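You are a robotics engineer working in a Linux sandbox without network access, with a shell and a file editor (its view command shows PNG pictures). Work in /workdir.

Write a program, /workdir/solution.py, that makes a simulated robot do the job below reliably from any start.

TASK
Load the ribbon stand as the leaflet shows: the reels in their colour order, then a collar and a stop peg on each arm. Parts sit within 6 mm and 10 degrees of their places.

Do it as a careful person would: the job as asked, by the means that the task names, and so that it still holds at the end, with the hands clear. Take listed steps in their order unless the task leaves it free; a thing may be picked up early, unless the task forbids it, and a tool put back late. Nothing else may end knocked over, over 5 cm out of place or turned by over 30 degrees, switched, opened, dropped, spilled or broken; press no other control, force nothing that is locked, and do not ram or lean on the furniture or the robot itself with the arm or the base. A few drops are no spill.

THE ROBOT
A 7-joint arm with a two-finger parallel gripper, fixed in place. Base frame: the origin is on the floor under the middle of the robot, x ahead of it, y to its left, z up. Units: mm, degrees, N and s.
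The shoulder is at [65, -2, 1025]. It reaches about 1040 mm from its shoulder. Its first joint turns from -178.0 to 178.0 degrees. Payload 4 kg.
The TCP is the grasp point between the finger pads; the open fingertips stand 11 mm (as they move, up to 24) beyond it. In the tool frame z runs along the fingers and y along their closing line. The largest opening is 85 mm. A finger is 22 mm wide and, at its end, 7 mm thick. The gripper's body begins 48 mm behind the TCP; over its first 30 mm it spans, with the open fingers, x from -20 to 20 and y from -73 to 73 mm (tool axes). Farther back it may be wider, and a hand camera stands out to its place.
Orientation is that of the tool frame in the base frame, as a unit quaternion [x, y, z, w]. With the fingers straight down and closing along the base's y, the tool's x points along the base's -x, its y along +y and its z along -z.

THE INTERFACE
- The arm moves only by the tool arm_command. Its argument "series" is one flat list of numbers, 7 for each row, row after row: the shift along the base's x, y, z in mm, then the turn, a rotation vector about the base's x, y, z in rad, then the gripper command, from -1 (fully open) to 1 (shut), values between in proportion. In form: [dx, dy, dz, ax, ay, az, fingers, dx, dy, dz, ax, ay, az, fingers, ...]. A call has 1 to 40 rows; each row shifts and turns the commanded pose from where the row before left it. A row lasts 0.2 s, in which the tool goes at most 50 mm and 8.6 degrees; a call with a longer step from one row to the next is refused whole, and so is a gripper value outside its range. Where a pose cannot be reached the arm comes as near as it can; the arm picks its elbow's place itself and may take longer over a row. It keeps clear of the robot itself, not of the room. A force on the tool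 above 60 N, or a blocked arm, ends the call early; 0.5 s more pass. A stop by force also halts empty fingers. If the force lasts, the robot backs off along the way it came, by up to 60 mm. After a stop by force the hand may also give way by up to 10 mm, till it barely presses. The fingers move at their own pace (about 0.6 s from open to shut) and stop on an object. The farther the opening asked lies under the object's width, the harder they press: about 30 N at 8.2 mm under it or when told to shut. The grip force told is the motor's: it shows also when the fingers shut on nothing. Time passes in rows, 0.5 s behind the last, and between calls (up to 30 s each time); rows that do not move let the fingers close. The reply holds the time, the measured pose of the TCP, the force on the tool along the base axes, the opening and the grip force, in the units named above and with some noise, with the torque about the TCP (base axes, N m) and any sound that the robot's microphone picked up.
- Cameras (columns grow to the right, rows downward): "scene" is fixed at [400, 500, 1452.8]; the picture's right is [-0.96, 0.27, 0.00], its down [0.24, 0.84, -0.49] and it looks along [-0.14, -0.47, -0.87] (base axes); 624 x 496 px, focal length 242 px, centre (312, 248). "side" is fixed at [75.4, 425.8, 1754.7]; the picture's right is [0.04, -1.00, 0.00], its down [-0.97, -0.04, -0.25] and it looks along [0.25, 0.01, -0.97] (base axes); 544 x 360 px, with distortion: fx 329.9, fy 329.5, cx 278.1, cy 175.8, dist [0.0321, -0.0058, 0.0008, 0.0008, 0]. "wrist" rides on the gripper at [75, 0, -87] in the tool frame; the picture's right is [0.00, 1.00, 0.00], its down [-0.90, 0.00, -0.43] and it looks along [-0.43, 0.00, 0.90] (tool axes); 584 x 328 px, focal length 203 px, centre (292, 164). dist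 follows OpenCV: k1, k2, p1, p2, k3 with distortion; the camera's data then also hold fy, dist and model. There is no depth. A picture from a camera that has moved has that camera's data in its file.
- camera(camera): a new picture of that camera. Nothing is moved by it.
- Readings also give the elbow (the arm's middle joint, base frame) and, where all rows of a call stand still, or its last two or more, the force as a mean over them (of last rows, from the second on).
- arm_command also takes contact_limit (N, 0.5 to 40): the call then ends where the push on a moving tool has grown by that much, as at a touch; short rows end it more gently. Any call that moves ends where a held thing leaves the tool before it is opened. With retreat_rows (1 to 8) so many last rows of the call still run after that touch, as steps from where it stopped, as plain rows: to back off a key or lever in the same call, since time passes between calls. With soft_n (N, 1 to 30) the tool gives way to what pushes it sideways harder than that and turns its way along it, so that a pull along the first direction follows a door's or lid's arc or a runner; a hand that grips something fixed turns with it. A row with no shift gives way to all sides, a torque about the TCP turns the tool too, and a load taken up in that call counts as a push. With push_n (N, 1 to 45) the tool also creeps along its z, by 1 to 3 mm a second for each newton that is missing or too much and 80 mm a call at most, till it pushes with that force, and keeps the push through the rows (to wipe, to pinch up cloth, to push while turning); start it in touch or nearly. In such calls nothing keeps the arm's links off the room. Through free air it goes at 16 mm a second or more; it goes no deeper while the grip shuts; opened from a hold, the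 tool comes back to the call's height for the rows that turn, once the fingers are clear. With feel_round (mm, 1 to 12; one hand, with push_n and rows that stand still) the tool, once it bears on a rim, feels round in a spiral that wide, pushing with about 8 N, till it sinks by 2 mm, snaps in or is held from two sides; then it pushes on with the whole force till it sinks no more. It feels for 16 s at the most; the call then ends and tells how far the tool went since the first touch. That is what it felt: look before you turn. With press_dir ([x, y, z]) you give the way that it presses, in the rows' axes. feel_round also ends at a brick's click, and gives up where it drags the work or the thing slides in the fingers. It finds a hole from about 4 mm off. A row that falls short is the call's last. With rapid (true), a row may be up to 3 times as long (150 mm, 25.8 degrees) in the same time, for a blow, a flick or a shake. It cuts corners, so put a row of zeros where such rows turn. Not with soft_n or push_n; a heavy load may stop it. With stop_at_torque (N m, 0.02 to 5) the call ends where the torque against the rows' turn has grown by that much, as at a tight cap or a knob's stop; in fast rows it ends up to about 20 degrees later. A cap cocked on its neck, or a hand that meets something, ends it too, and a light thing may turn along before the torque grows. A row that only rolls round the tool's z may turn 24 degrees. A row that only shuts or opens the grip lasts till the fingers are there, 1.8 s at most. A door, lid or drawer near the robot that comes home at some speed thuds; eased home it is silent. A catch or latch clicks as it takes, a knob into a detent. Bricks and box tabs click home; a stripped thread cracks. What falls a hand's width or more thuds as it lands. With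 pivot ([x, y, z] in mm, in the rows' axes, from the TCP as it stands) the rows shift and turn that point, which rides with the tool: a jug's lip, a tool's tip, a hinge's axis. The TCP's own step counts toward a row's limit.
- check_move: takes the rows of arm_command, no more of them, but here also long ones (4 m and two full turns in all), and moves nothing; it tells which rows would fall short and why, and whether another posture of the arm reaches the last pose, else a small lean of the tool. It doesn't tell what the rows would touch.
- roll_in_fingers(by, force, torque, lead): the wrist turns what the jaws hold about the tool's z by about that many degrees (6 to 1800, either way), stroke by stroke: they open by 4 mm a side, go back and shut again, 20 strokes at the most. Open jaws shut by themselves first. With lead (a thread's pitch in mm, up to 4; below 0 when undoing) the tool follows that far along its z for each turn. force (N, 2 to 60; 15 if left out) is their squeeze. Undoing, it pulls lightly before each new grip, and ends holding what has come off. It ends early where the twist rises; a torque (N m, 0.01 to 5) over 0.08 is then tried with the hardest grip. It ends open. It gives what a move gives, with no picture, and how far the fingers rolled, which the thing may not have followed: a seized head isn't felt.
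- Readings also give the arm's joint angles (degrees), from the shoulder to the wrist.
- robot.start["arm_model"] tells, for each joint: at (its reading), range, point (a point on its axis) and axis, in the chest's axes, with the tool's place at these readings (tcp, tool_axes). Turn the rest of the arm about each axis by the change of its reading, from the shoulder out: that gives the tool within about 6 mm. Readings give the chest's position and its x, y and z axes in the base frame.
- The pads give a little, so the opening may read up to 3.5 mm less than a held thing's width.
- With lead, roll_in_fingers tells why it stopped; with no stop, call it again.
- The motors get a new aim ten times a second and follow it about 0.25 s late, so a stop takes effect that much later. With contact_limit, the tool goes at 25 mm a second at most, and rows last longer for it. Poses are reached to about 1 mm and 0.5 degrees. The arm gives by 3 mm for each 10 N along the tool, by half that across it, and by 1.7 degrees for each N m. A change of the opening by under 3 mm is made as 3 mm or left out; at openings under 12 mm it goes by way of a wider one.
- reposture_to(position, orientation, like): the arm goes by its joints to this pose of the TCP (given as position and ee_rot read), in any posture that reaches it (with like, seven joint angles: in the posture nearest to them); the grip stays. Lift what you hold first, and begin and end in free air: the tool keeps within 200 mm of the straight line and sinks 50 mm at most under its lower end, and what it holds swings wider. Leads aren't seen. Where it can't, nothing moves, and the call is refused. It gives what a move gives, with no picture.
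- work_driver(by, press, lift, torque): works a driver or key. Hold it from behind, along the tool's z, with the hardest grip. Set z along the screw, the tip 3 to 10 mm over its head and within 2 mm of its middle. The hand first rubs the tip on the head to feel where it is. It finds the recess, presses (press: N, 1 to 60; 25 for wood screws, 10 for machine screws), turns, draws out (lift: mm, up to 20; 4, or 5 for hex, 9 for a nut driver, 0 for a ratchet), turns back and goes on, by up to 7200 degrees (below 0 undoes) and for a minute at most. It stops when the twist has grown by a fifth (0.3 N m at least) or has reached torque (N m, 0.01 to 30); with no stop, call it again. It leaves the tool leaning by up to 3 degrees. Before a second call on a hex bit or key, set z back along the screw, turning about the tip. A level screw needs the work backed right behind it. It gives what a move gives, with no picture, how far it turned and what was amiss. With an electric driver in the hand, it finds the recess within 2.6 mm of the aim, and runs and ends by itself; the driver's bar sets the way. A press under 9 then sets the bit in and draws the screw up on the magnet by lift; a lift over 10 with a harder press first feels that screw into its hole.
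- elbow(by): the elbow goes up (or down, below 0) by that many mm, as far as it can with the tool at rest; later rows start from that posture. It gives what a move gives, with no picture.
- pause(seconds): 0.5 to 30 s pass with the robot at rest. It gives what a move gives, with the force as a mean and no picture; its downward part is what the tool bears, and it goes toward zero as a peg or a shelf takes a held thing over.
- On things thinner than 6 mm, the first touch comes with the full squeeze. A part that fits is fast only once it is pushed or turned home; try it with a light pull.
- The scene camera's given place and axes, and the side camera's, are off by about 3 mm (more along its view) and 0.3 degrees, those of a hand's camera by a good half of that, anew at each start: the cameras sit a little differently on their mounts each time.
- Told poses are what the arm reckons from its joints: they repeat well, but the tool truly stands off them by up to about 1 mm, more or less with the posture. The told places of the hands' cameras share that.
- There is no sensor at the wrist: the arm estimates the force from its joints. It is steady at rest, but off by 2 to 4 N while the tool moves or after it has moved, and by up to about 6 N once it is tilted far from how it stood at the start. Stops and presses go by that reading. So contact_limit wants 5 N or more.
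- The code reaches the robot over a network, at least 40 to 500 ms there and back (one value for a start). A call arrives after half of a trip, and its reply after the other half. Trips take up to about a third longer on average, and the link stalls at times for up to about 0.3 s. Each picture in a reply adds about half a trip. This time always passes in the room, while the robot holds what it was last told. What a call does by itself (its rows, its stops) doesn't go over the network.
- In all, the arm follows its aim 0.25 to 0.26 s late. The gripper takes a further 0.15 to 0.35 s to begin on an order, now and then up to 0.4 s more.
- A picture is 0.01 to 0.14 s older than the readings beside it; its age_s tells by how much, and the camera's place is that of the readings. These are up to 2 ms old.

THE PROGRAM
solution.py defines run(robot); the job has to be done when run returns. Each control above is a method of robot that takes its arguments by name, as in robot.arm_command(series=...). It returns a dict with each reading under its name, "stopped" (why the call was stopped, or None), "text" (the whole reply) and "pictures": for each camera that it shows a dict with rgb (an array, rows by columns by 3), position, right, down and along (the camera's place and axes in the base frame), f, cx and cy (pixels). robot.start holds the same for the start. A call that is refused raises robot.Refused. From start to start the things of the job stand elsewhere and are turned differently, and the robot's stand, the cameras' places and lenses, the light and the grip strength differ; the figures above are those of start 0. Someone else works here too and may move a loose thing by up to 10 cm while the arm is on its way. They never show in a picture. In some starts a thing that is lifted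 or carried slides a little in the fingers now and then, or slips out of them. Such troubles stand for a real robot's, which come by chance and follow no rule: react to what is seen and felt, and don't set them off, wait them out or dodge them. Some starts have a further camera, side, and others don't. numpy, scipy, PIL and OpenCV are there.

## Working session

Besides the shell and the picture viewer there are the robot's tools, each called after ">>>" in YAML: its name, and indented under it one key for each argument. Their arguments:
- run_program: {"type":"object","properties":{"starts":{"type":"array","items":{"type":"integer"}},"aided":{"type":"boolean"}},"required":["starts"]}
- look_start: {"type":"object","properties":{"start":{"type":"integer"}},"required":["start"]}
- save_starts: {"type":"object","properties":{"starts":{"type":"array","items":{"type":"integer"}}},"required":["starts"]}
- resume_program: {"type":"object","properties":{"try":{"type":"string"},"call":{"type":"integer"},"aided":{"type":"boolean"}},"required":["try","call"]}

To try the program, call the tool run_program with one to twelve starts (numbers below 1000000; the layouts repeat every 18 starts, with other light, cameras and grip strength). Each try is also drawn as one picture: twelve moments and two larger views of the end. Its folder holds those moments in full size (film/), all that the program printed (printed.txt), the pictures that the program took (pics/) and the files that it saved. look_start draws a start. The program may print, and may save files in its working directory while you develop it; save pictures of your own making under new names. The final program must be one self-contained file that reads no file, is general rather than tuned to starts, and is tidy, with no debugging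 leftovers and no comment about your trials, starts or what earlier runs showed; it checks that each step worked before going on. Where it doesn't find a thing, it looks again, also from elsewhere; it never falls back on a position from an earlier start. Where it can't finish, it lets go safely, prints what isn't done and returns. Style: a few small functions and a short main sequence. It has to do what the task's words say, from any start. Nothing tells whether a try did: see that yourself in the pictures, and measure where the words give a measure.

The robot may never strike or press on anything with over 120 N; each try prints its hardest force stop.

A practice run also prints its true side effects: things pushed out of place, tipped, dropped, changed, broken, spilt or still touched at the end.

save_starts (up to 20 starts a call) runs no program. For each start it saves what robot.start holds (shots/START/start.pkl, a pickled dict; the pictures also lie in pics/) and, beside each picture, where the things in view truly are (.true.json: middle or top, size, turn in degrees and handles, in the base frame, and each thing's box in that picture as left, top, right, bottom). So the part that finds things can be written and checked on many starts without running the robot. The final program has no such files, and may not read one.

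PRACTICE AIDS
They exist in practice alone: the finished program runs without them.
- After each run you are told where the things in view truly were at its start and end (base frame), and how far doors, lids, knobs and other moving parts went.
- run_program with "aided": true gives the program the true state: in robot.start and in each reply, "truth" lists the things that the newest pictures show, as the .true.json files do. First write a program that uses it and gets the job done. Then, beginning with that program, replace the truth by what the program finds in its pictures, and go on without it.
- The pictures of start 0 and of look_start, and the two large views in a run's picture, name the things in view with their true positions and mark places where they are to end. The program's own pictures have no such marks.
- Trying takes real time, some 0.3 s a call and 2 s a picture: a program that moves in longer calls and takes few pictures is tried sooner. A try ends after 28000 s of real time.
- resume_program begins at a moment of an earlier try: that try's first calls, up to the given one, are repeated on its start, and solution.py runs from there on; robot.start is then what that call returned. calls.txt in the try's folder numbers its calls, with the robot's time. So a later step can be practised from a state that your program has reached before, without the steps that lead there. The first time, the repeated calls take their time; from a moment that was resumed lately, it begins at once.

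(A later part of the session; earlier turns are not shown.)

```bash
cd /workdir && ./dig.sh 031 'RETRY|REFUSED|Traceback|MOVE SHORT' 200; cat build.sh; cat dig.sh
```

```text
== runs/031_start112
[301 554s] RETRY the peg needs another grasp at [-213.2 -276.9 31.2] w 13.5
[380 728s] RETRY the peg needs another grasp at [262.4 7.2 32.4] w 14.0
== runs/031_start113
[296 519s] RETRY the peg needs another grasp at [-343.1 -24. 32.2] w 13.7
[377 697s] RETRY the peg needs another grasp at [140.1 -244.2 33.8] w 13.7
== runs/031_start114
[302 576s] RETRY the peg needs another grasp at [-38.5 -134.6 34.1] w 14.1
[384 766s] RETRY the peg needs another grasp at [145.9 -85.2 114.6] w 13.7
== runs/031_start115
[290 593s] RETRY the peg needs another grasp at [-113. -258.4 34.2] w 14.0
[377 802s] RETRY the peg needs another grasp at [333.9 -86.6 31.1] w 13.6
== runs/031_start116
[353 633s] RETRY the peg needs another grasp at [25.3 -104.8 31.7] w 14.0
== runs/031_start117
[295 611s] RETRY the peg needs another grasp at [154.7 -86.3 144.5] w 14.0
[331 699s] RETRY the fingers missed the peg at [-133.2 -94.5 24.6] w 0.0
[359 766s] RETRY the peg needs another grasp at [-98.8 -87.6 127.8] w 13.6
[437 944s] RETRY the peg needs another grasp at [229.1 -240.1 32.8] w 14.0
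== runs/031_start118
[291 524s] RETRY the peg needs another grasp at [-224.4 -222.6 31.1] w 14.1
[326 600s] RETRY the peg needs another grasp at [-205.7 -39.5 32.6] w 13.7
[361 675s] RETRY the peg needs another grasp at [-260. -89.7 30.7] w 13.7
== runs/031_start119
[301 614s] RETRY the peg needs another grasp at [-190.6 -257.6 32.1] w 13.9
== runs/031_start120
[296 564s] RETRY the peg needs another grasp at [-246. -105. 30.7] w 6.0
== runs/031_start121
[145 283s] MOVE SHORT [-1.5 2.6 10.6] [68.6, 47.0, 7.6, 85.0, -1.1, 33.8, 71.9]
[146 284s] RETRY SLIP at [197.6 -63.4 81.3] w 0.0
[316 648s] RETRY the peg needs another grasp at [-184.8 -259.1 31.8] w 13.6
[399 845s] RETRY the peg needs another grasp at [-44.5 -94.5 32.2] w 14.1
== runs/031_start122
[302 556s] RETRY the peg needs another grasp at [-199.1 -253.2 34.4] w 13.5
[384 746s] RETRY the peg needs another grasp at [-36.6 -237. 30.8] w 6.0
== runs/031_start123
[301 658s] RETRY the peg needs another grasp at [129.6 -103.5 31.1] w 13.7
[390 878s] RETRY the peg needs another grasp at [287.9 -92.1 31.2] w 14.1
#!/bin/bash
cd /workdir; cat dev/base.py dev/vis.py dev/parts.py dev/job.py > solution.py
[ "$1" = clean ] || cat dev/dbg.py >> solution.py
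[ "$1" = fault ] && cat dev/fault.py >> solution.py
python3 -c "import solution"
#!/bin/bash
python3 rep.py $1 "${2:-RETRY(?! dropped)|REFUSED|NEW PLACE|Traceback|LOW ELBOW|MOVE SHORT|HOLDING}" 2>/dev/null | sed 's/; the commanded pose is now the measured one*//; s/stopped in row [0-9]*: //; s/the held thing left the tool/SLIP/; s/  */ /g; s/\[ /[/g' | cut -c1-${3:-110}
```

```bash
cd /workdir && ./build.sh clean && cmp solution.py final_030.py && echo same && sed -n 1,330p solution.py
```

```text
same
"""Loads the ribbon stand: three reels, a collar and a stop peg on each arm. Lengths are in mm, angles in degrees.

The wrist camera finds the stand and every part. Each step is checked, and begun again from a new look if it failed.
"""
from contextlib import suppress
from itertools import chain, combinations, product

import cv2
import numpy as np
from scipy.ndimage import map_coordinates
from scipy.optimize import least_squares
from scipy.spatial.transform import Rotation

# ---- The arm ----

UP = np.array([0.0, 0.0, 1.0])
LENS = np.array([75.0, 0.0, -87.0])     # the wrist camera's place and axes in the tool frame
LENS_AXES = Rotation.from_euler("zy", [90, -25.5], degrees=True)
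OPEN = 85.2


def unit(v):
    return v / np.linalg.norm(v, axis=-1, keepdims=True)


def level(heading):
    return np.array([np.cos(np.radians(heading)), np.sin(np.radians(heading)), 0.0])


def bearing(v):
    return np.degrees(np.arctan2(v[1], v[0]))


def wrap(angle):
    return (angle + 180) % 360 - 180


def attitude(heading, pitch=0.0, roll=0.0):
    """Fingers down and the camera facing `heading`; `pitch` tips the fingers that way, `roll` to its left."""
    return Rotation.from_euler("ZXY", [heading, roll, 180 - pitch], degrees=True)


def turn_between(one, other):
    return np.degrees((one * other.inv()).magnitude())


class Retry(Exception):
    """A step did not work; it is begun again from a new look."""


class Arm:
    def __init__(self, robot):
        self.robot, self.state, self.opening = robot, robot.start, OPEN
        self.held = None        # the part in the fingers, in the tool's frame
        self.blocked = []       # poses that have failed in the present step, each with a penalty
        self.chest, self.model = np.array(robot.start["chest position"]), robot.start["arm_model"]
        self.shoulder = self.chest + np.multiply(self.model["point"][0], [1, 1, 0])

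    @property
    def position(self):
        return np.array(self.state["position"], float)

    @property
    def rotation(self):
        return Rotation.from_quat(self.state["ee_rot"])

    def move(self, position, rotation=None, step=35.0, touch=None):
        """Moves straight. With `touch` (N) it stops at a contact; any other stop is trouble."""
        shift = position - self.position
        turn = np.zeros(3) if rotation is None else (rotation * self.rotation.inv()).as_rotvec()
        count = int(max(np.linalg.norm(shift) / step, np.linalg.norm(turn) / 0.12)) + 1
        rows = [[*(shift / count), *(turn / count), 1 - 2 * self.opening / OPEN]] * count
        guard = {"contact_limit": touch} if touch else {}
        for i in range(0, count, 40):
            self.state = self.robot.arm_command(series=np.ravel(rows[i:i + 40]).tolist(), **guard)
            if self.state["stopped"] and touch:
                return
            if self.state["stopped"]:
                raise Retry(self.state["stopped"])

    def approach(self, position, rotation):
        """Moves slowly to a pose near other things, and gives up at a touch."""
        if np.linalg.norm(position - self.position) > 3 or turn_between(rotation, self.rotation) > 1:
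            self.move(position, rotation, touch=15)
            if self.state["stopped"]:
                self.give_up(position, rotation, self.state["stopped"])

    def settle(self, position, rotation, within):
        """Repeats a move till the hand stands that near its aim."""
        for _ in range(5):
            self.move(position, rotation)
            if np.linalg.norm(self.position - position) < within:
                return

    def rest(self):
        self.state = self.robot.pause(seconds=0.5)

    def grip(self, opening):
        self.opening = opening
        self.state = self.robot.arm_command(series=[0.0] * 6 + [1 - 2 * opening / OPEN])

    def back_off(self, distance):
        self.move(self.position - self.rotation.apply([0, 0, distance]), step=20)

    def look(self):
        return View(self.robot.camera(camera="wrist")["pictures"]["wrist"], self.position, self.rotation)

    def feel_round(self, way, width):
        """Presses lightly that way and spirals till what is held sinks in."""
        still = [0.0] * 6 + [1.0]
        self.state = self.robot.arm_command(series=still, push_n=8, feel_round=width, press_dir=way.tolist())

    def posture(self, position, rotation):
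        """Joint angles for a pose with the elbow up and the wrist bent, or None if it is not well within reach."""
        wrist = position - rotation.apply([0, 0, 310]) - self.shoulder
        if not 280 < np.linalg.norm(wrist) < 722:
            return None
        joints = list(zip(self.model["at"], np.array(self.model["axis"]), np.array(self.model["point"])))
        tool = np.vstack([self.model["tcp"], self.model["tcp"] + 300 * np.array(self.model["tool_axes"])])
        goal = position - self.chest + np.vstack([np.zeros(3), 300 * rotation.as_matrix().T])

        def miss(angles):
            points = tool
            for angle, (at, axis, point) in reversed(list(zip(np.insert(angles, 2, 0), joints))):
                points = (points - point) @ cv2.Rodrigues(np.radians(at - angle) * axis)[0] + point
            return (points - goal).ravel()

        roll = wrap(180 - bearing(wrist) + bearing(rotation.apply([-1, 0, 0])))
        found = least_squares(miss, [bearing(wrist), 30, 70, 0, 80, roll], max_nfev=30)
        angles = wrap(np.insert(found.x, 2, 0))
        low, high = np.transpose(self.model["range"])
        free = all(angles > low + 6) and all(angles < high - 6) and max(abs(angles[[0, 4]])) < 100 and angles[5] > 14
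        return angles if free and found.cost < 1 else None

    def swing(self, position, rotation, detour=True):
        """Goes by the joints, so that the elbow stays up and the wrist turns the way that is free."""
        like = self.posture(position, rotation)
        if like is None:
            self.give_up(position, rotation, "out of reach")
        roll = like[6] - self.state["joint angles"][6]
        if abs(roll) > 160:
            self.move(self.position, self.rotation * Rotation.from_euler("z", -roll / 2, degrees=True))
        try:
            self.state = self.robot.reposture_to(position=position.tolist(), orientation=rotation.as_quat().tolist(),
                                                 like=like.tolist())
        except self.robot.Refused as refusal:
            if not detour:
                self.give_up(position, rotation, refusal)
            azimuth = bearing((self.position + position) / 2 - self.shoulder)
            upright = attitude(azimuth + 180 + (like[6] + self.state["joint angles"][6]) / 2)
            self.swing(self.shoulder + 450 * level(azimuth), upright, False)
            self.swing(position, rotation, False)
        if self.state["stopped"]:
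            raise Retry(self.state["stopped"])

    def glide(self, position, rotation, step, clear):
        """Goes straight, rolling the way that is free, if all that way is in reach and `clear`. Tells if it did."""
        like, origin, start = self.posture(position, rotation), self.position, self.rotation
        if like is None:
            return False
        roll = UP * np.radians(self.state["joint angles"][6] - like[6])
        rest = (rotation * (start * Rotation.from_rotvec(roll)).inv()).as_rotvec()
        stages = int(abs(roll[2]) + np.linalg.norm(rest)) + 1
        way = [(origin + share * (position - origin),
                Rotation.from_rotvec(share * rest) * start * Rotation.from_rotvec(share * roll))
               for share in np.linspace(0, 1, 8 * stages + 1)[1:]]
        if not all(clear(*pose) and self.posture(*pose) is not None for pose in way):
            return False
        for pose in way[7::8]:
            self.move(*pose, step)
        return turn_between(self.rotation, rotation) < 5

    def give_up(self, position, rotation, reason, penalty=20):
        """Marks a pose as one to avoid, and has the step begun again."""
        self.blocked.append((position, rotation, penalty))
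        raise Retry(reason)


# ---- Finding the stand ----

# Ranges of hue and saturation; each further one widens those before it. The rod is as pale as a collar.
COLOURS = {
    "red": [(348, 372, 0.5, 1)],
    "purple": [(262, 305, 0.3, 1)],
    "blue": [(205, 235, 0.35, 1)],
    "green": [(105, 165, 0.3, 1)],
    "pink": [(312, 348, 0.3, 0.75), (312, 348, 0.15, 0.75), (302, 348, 0.08, 0.35)],
    "yellow": [(39, 64, 0.7, 1), (46, 64, 0.45, 1), (50, 66, 0.2, 1)],
    "collar": [(39, 66, 0.17, 0.45), (37, 66, 0.12, 0.5), (35, 66, 0.12, 0.55), (32, 66, 0.12, 0.45)],
    "brown": [(12, 35, 0.35, 1)],
}
ROD_END, HOLE_AT = 136.0, 118.0         # from the post's middle
ROD_HEIGHT, HOLE_RISE = 110.0, 6.8      # the rod's axis over the table, and a hole's rim over that axis
LEFT, RIGHT = 1, -1


class View:
    """One picture of the wrist camera, with the hand's pose at that moment."""
    white = None                # colour of the grey table
    mount = np.zeros(6)         # how the camera sits off its nominal place: mm and degrees

    def __init__(self, picture, position, rotation):
        self.picture, self.position, self.rotation = picture, position, rotation
        rgb = picture["rgb"].astype(np.float32)
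        if View.white is None:
            light = rgb[rgb.sum(2) > np.percentile(rgb.sum(2), 60)]
            View.white = np.median(light / light[:, 1:2], axis=0)
        self.rgb = rgb / View.white
        self.hsv = cv2.split(cv2.cvtColor(cv2.GaussianBlur(self.rgb, (0, 0), 0.7), cv2.COLOR_RGB2HSV))
        self.bright = np.percentile(self.hsv[2], 70)
        self.middle = np.array([picture["cx"], picture["cy"]])
        self.rings = []         # the loose rings, where they have been looked for
        self.place()

    def place(self):
        """Sets the camera's pose from the hand's, with the present estimate of the mount."""
        self.eye = self.position + self.rotation.apply(LENS + View.mount[:3])
        self.axes = (self.rotation * LENS_AXES * Rotation.from_rotvec(View.mount[3:], degrees=True)).as_matrix()
        return self

    def project(self, points):
        seen = (points - self.eye) @ self.axes
        return self.middle + self.picture["f"] * seen[..., :2] / np.maximum(seen[..., 2:], 1)

    def onto(self, pixels, height):
        """Where the pixels' rays meet a level plane."""
        rays = np.insert(pixels - self.middle, 2, self.picture["f"], axis=-1) @ self.axes.T
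        return self.eye + rays * (height - self.eye[2]) / np.minimum(rays[..., 2:], -1)

    def sample(self, image, points):
        """The image's values where these points of the room appear; NaN outside it."""
        pixels = np.atleast_2d(self.project(points).astype(np.float32) - 0.5)
        return map_coordinates(image, [pixels[..., 1], pixels[..., 0]], order=1, cval=np.nan)

    def colours(self, pixels):
        return cv2.remap(self.rgb, np.float32(pixels - 0.5), None, cv2.INTER_CUBIC, borderMode=cv2.BORDER_REPLICATE)

    def edges(self, pixels, ways):
        """How far along each way the strongest edge near each pixel lies."""
        steps = np.arange(-4, 4.1, 0.25)
        colours = self.colours(pixels[:, None] + steps[:, None] * ways[:, None])
        change = np.linalg.norm(colours[:, 4:] - colours[:, :-4], axis=2)
        weights = (change + 0.1) ** 4 * np.exp(-steps[2:-2] ** 2 / 4)
        return (pixels * ways).sum(1) + weights @ steps[2:-2] / weights.sum(1)

    def masks(self, colour):
        hue, saturation, value = self.hsv
        ranges = [((hue - a) % 360 < b - a) & (saturation > c) & (saturation <= d) for a, b, c, d in COLOURS[colour]]
        return np.uint8(np.logical_or.accumulate(ranges) & (saturation * value > 17))

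    def outlines(self, colour):
        """For each width of the colour's range, the outlines of its patches."""
        found = [cv2.findContours(cv2.medianBlur(mask, 3), cv2.RETR_EXTERNAL, cv2.CHAIN_APPROX_NONE)[0]
                 for mask in self.masks(colour)]
        return [[outline[:, 0] + 0.5 for outline in outlines if len(outline) >= 10] for outlines in found]


def spot_rod(view):
    """The rod's two ends, from two pale bars in line with a brown post between them."""
    drop = 400.0
    bars = [np.float32(view.onto(o, view.eye[2] - drop)[:, :2]) for o in view.outlines("collar")[1] if len(o) > 40]
    best, ends = 0, None
    for one, other in combinations(bars, 2):
        middle, (length, width), angle = cv2.minAreaRect(np.vstack([one, other]))
        if width > length:
            length, width, angle = width, length, angle + 90
        areas = np.array([cv2.contourArea(one), cv2.contourArea(other)])
        if not 9 * width < length < 30 * width or areas.min() < 0.17 * length * width or length < best:
            continue
        line = np.append(middle, view.eye[2] - drop) + np.outer(np.linspace(-0.5, 0.5, 41), level(angle)) * length
        if np.nansum(view.sample(np.float32(view.masks("brown")[0]), line[17:24])) > 2:
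            best, ends = length, view.eye + (line[[0, -1]] - view.eye) * 2 * ROD_END / length
    return ends


def spot_hole(view, near, slack):
    """The pixel of the dark peg hole, with pale wood round it, within `slack` mm of where it is expected."""
    x, y = np.mgrid[-20:20:0.4, -20:20:0.4]
    points = near + np.dstack([x, y, 0 * x])
    patch = view.sample(view.rgb[..., 0], points)
    rise = unit(view.eye - near)[2]
    if np.isnan(patch).any() or rise < 0.5:
        return None
    spots = cv2.GaussianBlur(patch, (0, 0), 4) - cv2.morphologyEx(patch, cv2.MORPH_CLOSE, np.ones((31, 31)))
    i = np.where(np.hypot(x, y) < slack, spots, np.inf).argmin()
    around = np.hypot(x - x.flat[i], y - y.flat[i])
    dark, wood = patch[around < 2].min(), np.percentile(patch[around < 9], 85)
    weight = np.clip(((wood + dark) / 2 - patch) / (wood - dark), 0, 0.3) * (around < 5.5)
    pale = view.sample(np.float32(view.masks("collar")[-1]), points[abs(around - 6.5) < 0.5]).mean()
    if dark > 0.6 * wood or pale < 0.5 or not 20 < 0.16 * (weight > 0).sum() < 70:
        return None
    return view.project((points * weight[..., None]).sum((0, 1)) / weight.sum())


def adjust(holes, sightings):
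    """Fits both holes and the camera's seat on its mount to all sightings of the holes."""
    def errors(x):
        View.mount, holes = x[:6], x[6:].reshape(2, 3)
        seen = [(view.place().project(holes[i]) - pixel) / 0.25 for view, i, pixel in sightings]
        shape = [np.linalg.norm(holes[0] - holes[1]) - 2 * HOLE_AT, holes[0, 2] - holes[1, 2]]
        priors = [x[:3] / [1.5, 1.2, 2.5], x[3:6] / 0.2, np.array(shape) / 0.4, (holes.ravel() - start) / 20]
        return np.concatenate(seen + priors)

    start = holes.ravel()
    found = least_squares(errors, np.r_[View.mount, start], loss="soft_l1", x_scale="jac")
    View.mount = found.x[:6]
    return found.x[6:].reshape(2, 3)


# ---- Finding the parts ----

RINGS = ("red", "yellow", "green", "blue", "pink", "purple", "collar")
# Each part is round about its axis: (radius, place along the axis) of its rims.
SHAPES = {"collar": [(18.5, -7), (20, -5.5), (20, 5.5), (18.5, 7)],
          "peg": [(5, -11), (7, -8), (7, 8), (5, 11), (3, 35), (2, 37)]}
REEL_SHAPE, BORE = [(28.6, -13), (29, -12.6), (29, 12.6), (28.6, 13)], 9.4
WAYS = np.array([level(a)[:2] for a in np.arange(0, 360, 10)])
DISC = np.array([(x, y, 0) for x, y in product(np.linspace(-1, 1, 31), repeat=2) if np.hypot(x, y) <= 1])


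class Stand:
    """The stand's frame: to the left along the rod, ahead (away from the robot), above the table."""

    def __init__(self, holes):
        self.holes = {LEFT: holes[0], RIGHT: holes[1]}
        self.left = unit((holes[0] - holes[1]) * [1, 1, 0])
        self.ahead = np.cross(self.left, UP)
        self.foot = holes.mean(0) - UP * (ROD_HEIGHT + HOLE_RISE)
        self.table = self.foot[2]
```

```bash
cd /workdir && sed -n 330,680p solution.py
```

```text
    def at(self, left, ahead, height):
        return self.foot + left * self.left + ahead * self.ahead + height * UP

    def local(self, points):
        return (points - self.foot) @ np.array([self.left, self.ahead, UP]).T


class Part:
    """A reel (named by its colour), collar or peg. A peg's axis runs from its head's centre to its tip."""

    def __init__(self, kind, centre, axis, misfit=0.0):
        self.kind, self.centre, self.axis, self.misfit = kind, centre, axis, misfit
        self.shape = np.array(SHAPES.get(kind, REEL_SHAPE), float)
        self.radius, self.half = self.shape[:, 0].max(), -self.shape[0, 1]

    @property
    def pitch(self):
        """For a held part, the hand's pitch that lays its axis level."""
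        return wrap(2 * bearing([self.axis[0], -self.axis[2]])) / 2

    def gripped(self, position, rotation):
        """The part in the frame of a hand that has shut on it, by its round side or by its faces."""
        centre, axis = rotation.inv().apply([self.centre - position, self.axis])
        return Part(self.kind, centre * [1, 0, 1], unit(axis * ([0, 1, 0] if abs(axis[1]) > 0.8 else [1, 0, 1])))

    def fits(self, width):
        """For a held part, whether the fingers' opening agrees with it."""
        spans = [self.half] if self.axis[1] else self.shape[:, 0]
        return width > 2.5 and any(-3.5 < width - 2 * span < 2 + span / 7 for span in spans)

    def placed(self, position, rotation):
        """A held part as it lies when the hand has that pose."""
        return Part(self.kind, position + rotation.apply(self.centre), rotation.apply(self.axis))

    def distance(self, points):
        along = (points - self.centre) @ self.axis
        across = np.linalg.norm(np.cross(points - self.centre, self.axis), axis=1)
        return np.hypot(np.maximum(abs(along) - self.half, 0), np.maximum(across - self.radius, 0))

    def rims(self):
        across = unit(np.cross(self.axis, [0.5, 0.5, 0.7]))
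        circle = WAYS @ np.array([across, np.cross(self.axis, across)])
        return np.vstack([self.centre + along * self.axis + radius * circle for radius, along in self.shape])


def extremes(view, ring):
    """The pixels that bound the ring's silhouette in each of the WAYS."""
    pixels = view.project(ring.rims())
    return pixels[(pixels @ WAYS.T).argmax(0)]


def fit(view, ring, reach):
    """Slides and turns the ring on the table till its silhouette reaches that far in each of the WAYS."""
    def moved(x):
        return Part(ring.kind, ring.centre + [x[0], x[1], 0], Rotation.from_rotvec(UP * x[2] / 30).apply(ring.axis))

    found = least_squares(lambda x: np.r_[(extremes(view, moved(x)) * WAYS).sum(1) - reach, x / 200], np.ones(3),
                          loss="soft_l1", f_scale=0.5, diff_step=1e-3, ftol=1e-3, max_nfev=25)
    ring = moved(found.x)
    ring.misfit = np.abs(found.fun).mean()
    return ring


def find_face(view, ring):
    """Searches, coarse to fine, for the pose in the hand at which the held ring shows its colour and sharp rims."""
    circle = np.insert(WAYS, 0, 0, axis=1)
    face = ring.shape[0, 0]
    rims = [(face, ring.half, circle), (BORE, ring.half, circle), (face, -ring.half, circle[circle[:, 2] < -0.7])]
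    points = np.vstack([radius * ways + [along, 0, 0] for radius, along, ways in rims])
    outward = np.vstack([ways for _, _, ways in rims])
    band = np.vstack([radius * circle[::3] + [ring.half, 0, 0] for radius in (BORE + 3, face - 3)])
    mask = np.float32(view.masks(ring.kind)[-1])
    sight = unit(-LENS)
    slides = np.array([2 * sight, np.cross(sight, [0, 1, 0]), [0, 1, 0]])

    def score(centres, pitch, reach):
        turn = view.rotation * Rotation.from_euler("y", pitch, degrees=True)
        middles = view.position + view.rotation.apply(centres)[:, None]
        inner, outer = (view.project(middles + turn.apply(points + d * outward)) for d in (-reach, reach))
        sharp = np.sqrt(np.linalg.norm(view.colours(inner) - view.colours(outer), axis=2)).mean(1)
        coloured = np.nan_to_num(view.sample(mask, middles + turn.apply(band))).mean(1)
        unusual = 1 + np.linalg.norm(centres - [-3, 0, 7], axis=1) / 200
        return sharp * (0.2 + np.minimum(coloured, 0.85)) / unusual

    centres, pitch = np.array(list(product(np.arange(-18, 18, 1.5), (-1, 1), np.arange(-33, 26, 1.5)))), ring.pitch
    for step, count in ((1.5, 6), (0.7, 3), (0.3, 3), (0.15, 3)):
        pitches = pitch + 3 * step * np.arange(-count, count + 1)
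        scores = np.array([score(centres, a, max(step, 0.6)) for a in pitches])
        i, j = np.unravel_index(scores.argmax(), scores.shape)
        centre, pitch = centres[j], pitches[i]
        centres = centre + 0.46 * step * np.array(list(product(range(-3, 4), range(-3, 4), (-1, 0, 1)))) @ slides
    return Part(ring.kind, centre * [1, 0, 1], Rotation.from_euler("y", pitch, degrees=True).apply([1, 0, 0]))


def fit_outline(view, stand, model, outline):
    """The ring, on edge or lying flat, that fits a patch's outline best."""
    corners, middle = outline[(outline @ WAYS.T).argmax(0)], outline.mean(0)
    poses = [(level(a), model.radius + 2) for a in (0, 60, 120)] + [(UP, model.half)]
    guesses = [Part(model.kind, view.onto(middle, stand.table + height), axis) for axis, height in poses]
    ring = min((fit(view, guess, view.edges(corners, WAYS)) for guess in guesses), key=lambda ring: ring.misfit)
    ring = rough = fit(view, ring, (corners * WAYS).sum(1) + 0.5)
    for _ in range(3):
        ring = fit(view, ring, view.edges(extremes(view, ring), WAYS))
    ring.misfit = rough.misfit
    return ring


def spot_rings(view, stand, kind):
    """The reels or collars of that kind: patches of their colour, size and shape that stand out from the ground."""
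    model, rings = Part(kind, UP, UP), []
    core = np.float32(view.masks(kind)[:2].max(0))
    for outline in chain(*view.outlines(kind)):
        rim = np.float32(view.onto(outline, stand.table + model.radius)[:, :2])
        if not 0.5 < cv2.contourArea(cv2.convexHull(rim)) / (4 * model.radius * model.half) < 5:
            continue
        ring = fit_outline(view, stand, model, outline)
        inside, outside = view.colours(extremes(view, ring) + np.array([-2 * WAYS, 2 * WAYS]))
        stands_out = np.median(np.linalg.norm(inside - outside, axis=1)) > 0.14 * view.bright
        coloured = np.mean(view.sample(core, 0.75 * ring.rims() + 0.25 * ring.centre) > 0.5) > 0.15
        if ring.misfit < 2 and stands_out and coloured:
            rings.append(ring)
    return rings


def spot_pegs(view, stand):
    """The pegs: a dark grey spot of a head's size, with a narrow pale streak beside it unless it stands on its tip."""
    pixel = (view.eye[2] - stand.table) / view.picture["f"]
    value = cv2.GaussianBlur(view.hsv[2], (0, 0), 3.5 / pixel)
    table = np.percentile(value, 70)
    streak = cv2.GaussianBlur(view.rgb @ np.float32([0, 2, -1.2]), (0, 0), 1 / pixel) / table
    spots = np.argwhere((value == cv2.erode(value, np.ones((7, 7)))) & (value < 0.7 * table))[:, ::-1] + 0.5
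    ways, pegs = np.c_[WAYS, np.zeros(len(WAYS))], []
    for head in view.onto(spots, stand.table + 7):
        dark, around = view.sample(value, head)[0], np.median(view.sample(value, head + 20 * ways))
        if not around > max(1.4 * dark, 0.6 * table):
            continue
        for _ in range(3):
            inside = view.sample(view.hsv[2], head + 15.5 * DISC) < 0.6 * dark + 0.4 * around
            head = head + np.average(15.5 * DISC, 0, inside + 1e-6)
        shafts = head + np.array([18, 24, 30])[:, None, None] * ways
        flanks = [view.sample(streak, shafts + side * np.cross(ways, UP)) for side in (-8, 8)]
        score = np.nan_to_num(view.sample(streak, shafts) - np.maximum(*flanks), nan=-1).mean(0)
        tint = 2 * view.sample(view.hsv[1], head)[0]
        if score.max() > 0.09 and 0.24 < inside.mean() < 0.83:
            weights = np.maximum(score / score.max() - 0.5, 0) * (ways @ ways[score.argmax()] > 0.9)
            pegs.append(Part("peg", head, unit(weights @ ways), 0.15 / score.max() + tint))
        alone = view.sample(value, head + 24 * ways).min() > 1.8 * dark
        if score.max() < 0.25 and 0.15 < inside.mean() < 0.83 and alone:
            pegs.append(Part("peg", view.onto(view.project(head), stand.table + 37), -UP, 0.6 + tint))
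    return pegs


def spot(view, stand, kind):
    """The loose parts of that kind in the picture, best first, without what is on the rod or on the leaflet."""
    rod = [stand.at(left, 0, ROD_HEIGHT + up) for left in np.arange(-ROD_END, ROD_END, 3) for up in (0, 15)]
    margin = 14 * view.picture["f"] / (view.eye[2] - stand.table)
    seen, parts = spot_pegs(view, stand) if kind == "peg" else spot_rings(view, stand, kind), []
    for part in sorted(seen, key=lambda p: p.misfit):
        left, ahead, _ = stand.local(part.centre)
        near = abs(left) < 430 and -330 < ahead < (170 if kind == "peg" else 330)
        off_rod = np.linalg.norm(view.project(rod) - view.project(part.centre), axis=1).min() > margin
        if near and off_rod and all(np.linalg.norm(part.centre - other.centre) > part.radius for other in parts):
            parts.append(part)
    return parts


# ---- Moving parts about ----

SAFE, CARRY = 215.0, 118.0                      # heights over the stand and over the rack
HIGH_LANE, LOW_LANE = -110.0, (-95.0, 62.0)     # ways between the two: how far ahead, and how high the low one is
GENTLE = 9.0                                    # mm a row with a part in the hand
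OPENINGS = {"peg": 26, "collar": 66}
# The loaded stand and the rack's block as boxes: ahead, half length, half depth, bottom, top.
BOXES = np.array([(0, 45, 60, 0, 16), (0, 65, 11, 0, 16), (0, 15, 30, 0, 138), (0, 107, 29, 79, 137),
                  (0, 136, 8, 102, 140), (-189, 40, 16, 0, 30)], float)
# Cost and pitch for taking a ring that lies flat. Taken aslant, it can be stood on its edge with the opposite slant.
FLAT_GRASPS = [(0, -45), (1, 45), (2, 35), (3, -55), (8, 0), (9, -20), (9, 20)]


def fingertips(opening):
    """How far the fingertips stand beyond the TCP."""
    return np.interp(opening, [14, 30, 56, 70, OPEN], [24, 23.4, 19, 16, 11])


def raised(stand, position, height=SAFE):
    return np.append(position[:2], max(position[2], stand.table + height))


def reachable(arm, stand, position, rotation):
    return all(arm.posture(p, rotation) is not None for p in (position, raised(stand, position)))


def travel(arm, stand, position, rotation):
    """Slowly up and away from the leaflet, quickly across, and slowly in again."""
    def passage(point):
        over = raised(stand, point)
        return [point, over, over - stand.ahead * max(0, stand.local(point)[1] - 20)]

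    for point in passage(arm.position)[1:]:
        arm.approach(point, arm.rotation)
    arm.swing(passage(position)[2], rotation)
    for point in passage(position)[1::-1]:
        arm.approach(point, rotation)


def carry(arm, stand, view, position, rotation):
    """Takes what is held out to a lane in front of the stand, along it while the hand turns, and on to the position.

    A ring stays low where that is clear, so that it could not fall far. Where no lane will do, it goes over the top.
    """
    def through(lane, height, limit):
        def clear(*pose):
            return hazard(stand, view, *pose, arm.state["width"]) < limit

        here, there = stand.local(arm.position), stand.local(position)
        legs = [(np.clip(here[0], -200, 200), lane, arm.rotation, GENTLE),
                (np.clip(there[0], -200, 200), lane, rotation, 2 * GENTLE), (*there[:2], rotation, GENTLE)]
        in_front = here[1] < (15 if abs(here[0]) > ROD_END + 40 else -45)
        return in_front and all(arm.glide(stand.at(left, ahead, height), turned, step, clear)
                                for left, ahead, turned, step in legs)

    if arm.held.kind == "peg" or not through(*LOW_LANE, 20):
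        arm.approach(raised(stand, arm.position, CARRY), arm.rotation)
        if not through(HIGH_LANE, max(CARRY, stand.local(position)[2]), np.inf):
            travel(arm, stand, position, rotation)
    arm.move(position, rotation, step=GENTLE)


def hazard(stand, view, position, rotation, opening):
    """A penalty for a pose in which the hand, as a set of balls, comes near anything, there or on its way in."""
    half, tip = opening / 2, fingertips(opening)
    finger = [(-7, half + 4, tip - 4, 4), (7, half + 4, tip - 4, 4), (0, half + 6, -10, 12), (0, half + 10, -32, 12)]
    finger += [(x, y, z - back, 24) for x, y, z in ((0, half + 8, -60), (75, 25, -92)) for back in (0, 45, 90)]
    body = [(0, 0, -105, 46), (0, 0, -170, 55), (0, 0, -240, 60), (0, 0, -310, 80)]
    balls = np.vstack([finger, np.multiply(finger, [1, -1, 1, 1]), body])
    centres, radii = position + rotation.apply(balls[:, :3]), balls[:, 3]
    left, ahead, height = stand.local(centres).T
    beyond = [[abs(left) - a, abs(ahead - middle) - b, np.maximum(low - height, height - high)]
              for middle, a, b, low, high in BOXES]
    boxes = np.linalg.norm(np.maximum(beyond, 0), axis=1)
    rings = [ring.distance(centres) for ring in view.rings]
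    gaps = np.vstack([*boxes, *rings, np.where(radii > 12, height, np.inf)]) - radii
    towards_leaflet = max(0, (ahead + radii - 0.35 * height - 50).max())
    shadows = (centres - np.outer(height - 15, UP))[:, None] + (radii[:, None, None] + 3) * DISC[::13]
    clutter = (view.sample(view.hsv[1], shadows) > 0.25).mean(1) @ np.clip(1 - (height - radii) / 50, 0, 1)
    return (np.maximum(0, np.minimum(radii, 10) - gaps) ** 2).sum() / 4 + 10 * clutter + towards_leaflet / 2


def approachable(arm, stand, position, rotation):
    return all(reachable(arm, stand, position - rotation.apply([0, 0, gap]), rotation) for gap in (0, 150))


def usable(arm, stand, view, poses, opening, limit):
    """Of (cost, position, rotation), the poses in reach that stay under the limit with all penalties, best first."""
    def total(cost, position, rotation):
        failed = sum(penalty for p, r, penalty in arm.blocked
                     if np.linalg.norm((position - p)[:2]) < 200 and turn_between(rotation, r) < 22)
        leaning_back = max(0, -rotation.apply(UP) @ stand.ahead - 0.3)
        return cost + failed + 20 * leaning_back + hazard(stand, view, position, rotation, opening)

    ranked = sorted(((total(*pose), *pose[1:]) for pose in poses), key=lambda pose: pose[0])
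    return (pose for cost, *pose in ranked if cost < limit and approachable(arm, stand, *pose))


def best_pose(arm, stand, view, poses, opening):
    for pose in usable(arm, stand, view, poses, opening, 300):
        return pose
    raise Retry("out of reach")


def low_grasp(point, height, heading, pitch, roll, opening):
    """The pose that puts the fingers' lowest edge at that height under a point."""
    rotation = attitude(heading, pitch, roll)
    nip = rotation.apply([11 * np.clip(pitch / 30, -1, 1), 0, fingertips(opening)])
    return np.append(point[:2], height + abs(np.sin(np.radians(roll))) * (opening / 2 + 7)) - nip, rotation


def grasps(stand, part, side):
    """The ways to take a part, as (cost, position, rotation). Those over 5 may only serve to lay it down better."""
    along, upright = bearing(part.axis), abs(part.axis[2]) > 0.7
    if part.kind == "peg" and upright:
        for heading, (cost, pitch) in product(range(0, 360, 15), ((0, 45), (7, -45))):
            rotation = attitude(heading, pitch)
            yield cost + side * level(heading) @ stand.left, part.centre - rotation.apply([0, 0, 17]), rotation
    elif part.kind == "peg":
        yield 0, *low_grasp(part.centre, stand.table + 1.5, along + 180, -45, 0, 14)
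        holds = [(0, 0), (0, 10), (0, -10), (1, 0)]
        for (shaft, roll), flip, yaw, pitch in product(holds, (0, 180), (0, 25, -25, 45, -45), (0, 20, -20, 35, 45)):
            cost = 7 + 4 * shaft + abs(yaw) / 5 + abs(pitch) / 10 + abs(roll) / 3
            point = part.centre + 25 * shaft * part.axis
            yield cost, *low_grasp(point, stand.table + 1.5, along + flip + yaw, pitch, roll, OPENINGS["peg"])
    elif upright:
        for heading, (cost, pitch) in product(range(0, 360, 15), FLAT_GRASPS):
            yield cost, *low_grasp(part.centre, stand.table + 2.5, heading, pitch, 0, 2 * part.radius)
    else:
        for flip, pitch, roll in product((0, 180), (0, 15, 30, -30, 45, -45), (0, 15, -15)):
            rotation = attitude(along + flip, pitch, roll)
            cost = abs(pitch) / 4 + abs(roll) / 5 + side * level(along + flip) @ stand.left
            yield cost, part.centre - rotation.apply([-6 if part.kind == "collar" else 0, 0, 7]), rotation
        for across, yaw, pitch in product((90, -90), (0, 25, -25), (0, 20, -20, 35, -35, -50)):
            rotation = attitude(along + across + yaw, pitch)
            yield 14 + abs(yaw) / 3 + abs(pitch) / 10, part.centre - rotation.apply([0, 0, 10]), rotation


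def close_in(arm, stand, view, part, side, opening):
    """Nears the part in two stages and looks at each, as it may have been moved. Gives the part and its grasp."""
    def likely(parts):
        worst = 0.95 if part.kind in ("collar", "peg") else 2
        return [p for p in parts if p.misfit < worst and np.linalg.norm(p.centre - part.centre) < 150]

    view.rings = [ring for ring in view.rings if np.linalg.norm(ring.centre - part.centre) > part.radius]
    position, rotation = best_pose(arm, stand, view, grasps(stand, part, side), opening)
    gap = 150
    for _ in range(6):
        stand_off = position - rotation.apply([0, 0, gap])
        if gap == 150:
            travel(arm, stand, stand_off, rotation)
        else:
            arm.approach(stand_off, rotation)
        seen = likely(spot(arm.look(), stand, part.kind)) or likely([part])
        if not seen:
            return None
        part, before = min(seen, key=lambda p: p.misfit + np.linalg.norm(p.centre - part.centre) / 150), position
        poses = [(cost - 4 * (turn_between(r, rotation) < 12), p, r) for cost, p, r in grasps(stand, part, side)]
        position, rotation = best_pose(arm, stand, view, poses, opening)
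        steady = np.linalg.norm(position - before) < 20 and turn_between(rotation, arm.rotation) < 25
        if steady and gap < 150:
            arm.approach(position - rotation.apply([0, 0, gap]), rotation)
            return part, position, rotation
        gap = 70 if steady else 150
    return None


def grasp(arm, part, position, rotation, opening):
    """Goes down round the part, feeling for the table by a peg that lies on it, and shuts the fingers."""
    arm.grip(opening)
    feels_table = part.kind == "peg" and not part.axis[2]
    arm.move(position + rotation.apply([0, 0, 4.5 * feels_table]), rotation, step=5, touch=9)
    if np.linalg.norm(arm.position - position) > (5.5 if part.kind == "peg" else 12):
        arm.give_up(position, rotation, "the fingers met something")
    if feels_table:
        corners = rotation.apply([(x, y, fingertips(opening)) for x in (-11, 11) for y in (-20, 20)])
        part.centre[2] = arm.position[2] + corners[:, 2].min() + part.radius
        arm.move(arm.position + UP, step=5)
    arm.grip(0)
    held = part.gripped(arm.position, arm.rotation)
    if not held.fits(arm.state["width"]):
        arm.give_up(position, rotation, f"the fingers missed the {part.kind}", 5)
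    arm.held = held
```

```bash
cd /workdir && sed -n 680,1000p solution.py
```

```text
def pick(arm, stand, view, kind, side):
    """Takes a loose part of that kind, the one most on that side first, and draws it clear of table and stand."""
    opening = OPENINGS.get(kind, OPEN)
    arm.grip(max(opening, 50))
    for part in sorted(spot(view, stand, kind), key=lambda p: p.misfit - side * stand.local(p.centre)[0] / 500)[:3]:
        if found := close_in(arm, stand, view, part, side, opening):
            break
    else:
        raise Retry(f"no {kind} in sight")
    grasp(arm, *found, opening)
    way_out = [arm.position - arm.rotation.apply([0, 0, gap]) for gap in range(10, 151, 20)]
    outside = (point for point in way_out if any(abs(stand.local(point)[:2]) > [ROD_END + 60, 80]))
    arm.approach(next(outside, way_out[-1]), arm.rotation)
    check_grip(arm)


def check_grip(arm):
    if not arm.held.fits(arm.state["width"]):
        raise Retry(f"the {arm.held.kind} has slipped")


def handy(arm, stand, view, part, side):
    """Whether a loose part, even if it turns a little, has a grasp from which it can go straight to its place."""
    axes = Rotation.from_rotvec(np.outer([-10, 10], UP), degrees=True).apply(part.axis)
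    direct = ([way for way in grasps(stand, Part(part.kind, part.centre, axis), side) if way[0] < 5] for axis in axes)
    return all(any(usable(arm, stand, view, poses, OPENINGS.get(part.kind, OPEN), 6)) for poses in direct)


def set_down(arm, stand, view, side):
    """Lays what is held on a bare patch of the table where it is handy; a ring on its edge if the grasp allows."""
    held, poses = arm.held, []
    pitch, height = (held.pitch, held.radius) if abs(held.pitch) < 60 else (held.pitch % 180 - 90, held.half)
    for left, ahead in product(range(-260, 261, 40), (-90, -65, -35)):
        saturation, value = (view.sample(channel, stand.at(left, ahead, 5) + 43 * DISC) for channel in view.hsv[1:])
        cover = 1 - np.mean((saturation < 0.2) & (value > 0.6 * view.bright))
        for heading in range(0, 360, 15):
            rotation = attitude(heading, pitch)
            axis = rotation.apply(held.axis)
            liking = axis @ unit(stand.ahead - side * stand.left) if held.kind == "peg" else abs(axis @ stand.left)
            cost = 100 * cover + abs(left - side * 180) / 50 - 3 * liking + turn_between(rotation, arm.rotation) / 120
            poses.append((cost, stand.at(left, ahead, height) - rotation.apply(held.centre), rotation))
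    opening = arm.state["width"] + 14
    free = usable(arm, stand, view, poses, opening, 30)
    good = (pose for pose in free if handy(arm, stand, view, held.placed(*pose), side))
    position, rotation = next(good, None) or best_pose(arm, stand, view, poses, opening)
    carry(arm, stand, view, position + UP * 30, rotation)
    let_go(arm, 50)


def release(arm, by, aside=0.0):
    """Opens shut fingers by that much, steps aside and backs off."""
    if arm.opening == 0:
        arm.grip(min(OPEN, arm.state["width"] + by))
    arm.held = None
    arm.move(arm.position + aside)
    arm.back_off(60)


def let_go(arm, depth):
    """Lowers what is held till it rests on something, and opens. It feels twice, as one touch may be a false alarm."""
    for _ in range(2):
        arm.move(arm.position - UP * depth, step=4, touch=7)
    release(arm, 14)


# ---- The steps ----

LOOKOUTS = [(0, -220), (-170, -200), (170, -200), (0, -120), (-280, -100), (280, -100), (-200, 20), (200, 20)]
# Where a peg's tip tries for its hole, along and across the hand's heading.
POKES = [(0, 0), (1.6, 0), (-1.6, 0), (0.8, 1.4), (-0.8, -1.4), (0.8, -1.4), (-0.8, 1.4), (3.2, 0), (-3.2, 0)]


def along_rod(arm, stand, side):
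    """The attitude for working along an arm, with a held ring in line, leaning to the robot as the reach asks."""
    pitch = arm.held.pitch if arm.held else 0
    if arm.held and (arm.held.axis[1] or not -15 < pitch < 22):
        raise Retry(f"the {arm.held.kind} needs another grasp")
    for lean in (15, 25, 35, 45):
        rotation = attitude(bearing(-side * stand.left), pitch, side * lean)
        if all(reachable(arm, stand, stand.at(side * left, 0, CARRY), rotation) for left in (20, 220)):
            return rotation
    raise Retry("out of reach")


def thread(arm, stand, view, side, seat):
    """Slides the held ring along an arm till its inner face is about `seat` mm from the post's middle."""
    def aim(left):
        return stand.at(side * (left + arm.held.half), 0, ROD_HEIGHT) - rotation.apply(arm.held.centre)

    def gap():
        return side * (arm.position - aim(seat)) @ stand.left

    rotation = along_rod(arm, stand, side)
    carry(arm, stand, view, aim(ROD_END + 45), rotation)
    for _ in range(3):
        check_grip(arm)
        arm.held = find_face(arm.look(), arm.held)
        rotation = along_rod(arm, stand, side)
        arm.settle(aim(ROD_END + 6), rotation, 0.7)
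        arm.move(aim(seat - 3), rotation, step=5, touch=10)
        check_grip(arm)
        if gap() > 12:
            arm.feel_round(-side * stand.left, 4)
            arm.move(arm.position - side * (gap() + 3) * stand.left, step=5, touch=10)
            check_grip(arm)
        if gap() < 12:
            return release(arm, 18, side * 7 * stand.left)
        arm.move(arm.position + side * (ROD_END + 45 - seat - gap()) * stand.left, step=10)
    raise Retry(f"the {arm.held.kind} did not go on")


def overlook(arm, stand, attempt):
    """A picture of the whole work place with its loose rings, from another spot for each attempt."""
    rotation = attitude(bearing(-stand.ahead), -25)
    travel(arm, stand, stand.at(*LOOKOUTS[attempt % len(LOOKOUTS)], 470) - rotation.apply(LENS), rotation)
    arm.grip(OPEN)
    view = arm.look()
    view.rings = [ring for kind in RINGS for ring in spot(view, stand, kind)]
    return view


def on_rod(view, stand, kind, side, seat):
    """Whether a ring of that kind is seen round the arm, from its seat outwards."""
    axis = np.array([stand.at(side * left, 0, ROD_HEIGHT) for left in np.arange(seat, ROD_END - 2)])
    across = np.arange(-15, 16)[:, None, None] * unit(np.cross(view.eye - axis, stand.left))
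    mask = np.float32(view.masks(kind)[-1])
    return (view.sample(mask, axis + across).mean(0) > 0.8).sum() >= 6


def load_ring(arm, stand, view, kind, side, seat):
    """Threads a ring on unless it is there already, and looks that it has stayed on."""
    if on_rod(view, stand, kind, side, seat) and on_rod(overlook(arm, stand, 3), stand, kind, side, seat):
        return
    pick(arm, stand, view, kind, side)
    thread(arm, stand, view, side, seat)
    view = overlook(arm, stand, 0)
    if not on_rod(view, stand, kind, side, seat) and any(ring.kind == kind for ring in view.rings):
        raise Retry(f"the {kind} is not on its arm")


def snug_up(arm, stand, side, seat):
    """Pushes an arm's rings against the post with the fingers astride the rod, and checks that they end at `seat`."""
    def aim(left):
        return stand.at(side * (left + 11), 0, ROD_HEIGHT) - rotation.apply([0, 0, 14])

    rotation = along_rod(arm, stand, side)
    travel(arm, stand, aim(ROD_END + 25), rotation)
    arm.grip(25)
    arm.move(aim(seat - 6), rotation, step=4, touch=9)
    off = side * (arm.position - aim(seat)) @ stand.left
    arm.move(arm.position + side * 8 * stand.left)
    arm.back_off(60)
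    if abs(off) > 3:
        raise Retry("the rings are not snug")


def facing_hole(stand, side):
    """The attitude for working at a peg hole."""
    return attitude(bearing(stand.ahead - side * stand.left), 45)


def insert(arm, stand, view, side):
    """Lowers the held peg into its hole, trying round about where it meets the rim, and lets it drop home."""
    rotation = facing_hole(stand, side)
    if rotation.apply(arm.held.axis)[2] > -0.99:
        raise Retry("the peg needs another grasp")
    centred = stand.holes[side] - rotation.apply(arm.held.centre + 37 * arm.held.axis)
    along = unit(stand.ahead - side * stand.left)
    carry(arm, stand, view, centred + UP * 20, rotation)
    for poke in POKES:
        above = centred + poke[0] * along + poke[1] * np.cross(UP, along)
        check_grip(arm)
        arm.settle(above + UP * 7, rotation, 0.45)
        arm.move(above - UP * 16, rotation, step=1, touch=6)
        if arm.position[2] < above[2] - 11:
            return release(arm, 7)
        arm.move(np.append(arm.position[:2], above[2] + 9), step=10)
    arm.move(centred + UP * 40, step=10)
    raise Retry("the peg missed its hole")


def press_peg(arm, stand, side):
    """Feels for the peg's head with the shut fingers, and presses it home."""
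    rotation = facing_hole(stand, side)
    home = stand.holes[side] + UP * 21 - rotation.apply([11, 0, fingertips(0)])
    travel(arm, stand, home + UP * 35, rotation)
    arm.grip(0)
    arm.move(home - UP * 6, rotation, step=2, touch=7)
    off = arm.position[2] - home[2]
    arm.move(home + UP * 35)
    if abs(off) > 3:
        raise Retry("the peg is not home")


def pegged(view, stand, side):
    """Whether a dark grey head is seen over the hole, home or standing proud."""
    heads = stand.holes[side] + 8 * DISC[::7, None] + np.outer([16, 35], UP)
    saturation, value = (np.max([view.sample(channel, heads + rise * UP) for rise in (-4, 0, 4)], 0)
                         for channel in view.hsv[1:])
    return np.mean((saturation < 0.3) & (value < 0.55 * view.bright), 0).max() > 0.08


def load_peg(arm, stand, view, kind, side, seat):
    """Puts a peg in behind the rings unless it is there already, and feels that it is home."""
    if not pegged(view, stand, side):
        snug_up(arm, stand, side, seat)
        pick(arm, stand, view, kind, side)
        insert(arm, stand, view, side)
    press_peg(arm, stand, side)


def look_from(arm, eye, rotation):
    """A picture with the camera at that place, or None if the arm does not get there."""
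    with suppress(Retry):
        arm.swing(eye - rotation.apply(LENS), rotation)
        arm.rest()
        return arm.look()


def find_rod(arm):
    """Looks round from above till two pictures agree on the rod's ends, left one first."""
    azimuths = sorted((-70, -35, 0, 35, 70), key=lambda a: abs(a - bearing(arm.position - arm.shoulder)))
    for reach, azimuth in product((430, 540), azimuths):
        ends, eye = None, arm.shoulder + level(azimuth) * reach + UP * 205
        for _ in range(3):
            view = look_from(arm, eye, attitude(bearing(arm.shoulder - eye), -38))
            before, ends = ends, view and spot_rod(view)
            if ends is None:
                break
            middle = ends.mean(0)
            if before is not None and np.linalg.norm(middle - before.mean(0)) < 25:
                return ends if np.cross(middle - arm.shoulder, ends[0] - ends[1])[2] > 0 else ends[::-1]
            eye = middle - level(bearing(middle - arm.shoulder)) * 90 + UP * 330
    raise Retry("no stand in sight")


def sight_holes(arm, higher):
    """Sights both peg holes from the attitudes that the work will use."""
    ends = find_rod(arm)
    holes = ends.mean(0) + (ends - ends.mean(0)) * HOLE_AT / ROD_END + UP * HOLE_RISE
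    sightings, offsets = [], ((130, 0, 200), (120, 60, 150), (140, -60, 140))
    for side, inserting, (back, across, up) in product((LEFT, RIGHT), (False, True), offsets):
        stand = Stand(holes)
        rotation = facing_hole(stand, side) if inserting else along_rod(arm, stand, side)
        way = level(bearing(rotation.apply([-1, 0, 0])))
        eye = stand.holes[side] - way * back + np.cross(UP, way) * across + UP * (up + higher)
        if not inserting:
            eye += way * 50 - stand.ahead * 60 + UP * 40
        if view := look_from(arm, eye, rotation):
            pixels = [spot_hole(view, hole, 15 if len(sightings) < 3 else 5) for hole in holes]
            sightings += [(view, i, pixel) for i, pixel in enumerate(pixels) if pixel is not None]
            holes = adjust(holes, sightings)
    agreeing = [i for view, i, pixel in sightings if np.linalg.norm(view.place().project(holes[i]) - pixel) < 1.2]
    if min(agreeing.count(0), agreeing.count(1)) < 4:
        raise Retry("the peg holes are not seen")
    return Stand(holes)


def measure_stand(arm):
    for higher in (0, 25, 50):
        with suppress(Retry):
            return sight_holes(arm, higher)
    raise Retry("the stand is not found")


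# ---- The job ----

ATTEMPTS = 20
# The leaflet's steps, each with its seat: how far from the post's middle the things before it on that arm reach.
STEPS = [
    (load_ring, "blue", RIGHT, 15), (load_ring, "red", LEFT, 15),
    (load_ring, "pink", RIGHT, 41), (load_ring, "yellow", LEFT, 41),
    (load_ring, "purple", RIGHT, 67), (load_ring, "green", LEFT, 67),
    (load_ring, "collar", RIGHT, 93), (load_ring, "collar", LEFT, 93),
    (load_peg, "peg", RIGHT, 107), (load_peg, "peg", LEFT, 107),
]


def recover(arm, stand, view, side):
    """Gets the hand empty and clear. What it holds is laid in a handy place, or let down on the spot if it slips."""
    for attempt in range(4):
        with suppress(Retry):
            arm.rest()
            if not arm.held or arm.state["width"] < 2.5:
                return release(arm, 14)
            left, ahead, height = stand.local(arm.position + arm.rotation.apply(arm.held.centre))
            round_the_rod = abs(left) < ROD_END + arm.held.half and np.hypot(ahead, height - ROD_HEIGHT) < 12
            if attempt == 3 or round_the_rod or not arm.held.fits(arm.state["width"]):
                return let_go(arm, 120)
            return set_down(arm, stand, view, side)


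def carry_out(arm, stand, action, kind, side, seat):
    """Tries a step till it has worked, each time from a new look."""
    view, arm.blocked = None, []
    for attempt in range(ATTEMPTS):
        try:
            view = overlook(arm, stand, attempt)
            return action(arm, stand, view, kind, side, seat)
        except (Retry, arm.robot.Refused):
            recover(arm, stand, view, side)
            if attempt == ATTEMPTS - 1:
                raise


def run(robot):
    arm, steps = Arm(robot), list(STEPS)
    try:
        stand = measure_stand(arm)
        while steps:
            carry_out(arm, stand, *steps[0])
            steps.pop(0)
        overlook(arm, stand, 0)
    except (Retry, robot.Refused) as trouble:
        print("Stopped:", trouble)
    for _, kind, side, _ in steps:
        print("Not done:", kind, "on the", "left" if side == LEFT else "right", "arm")
```

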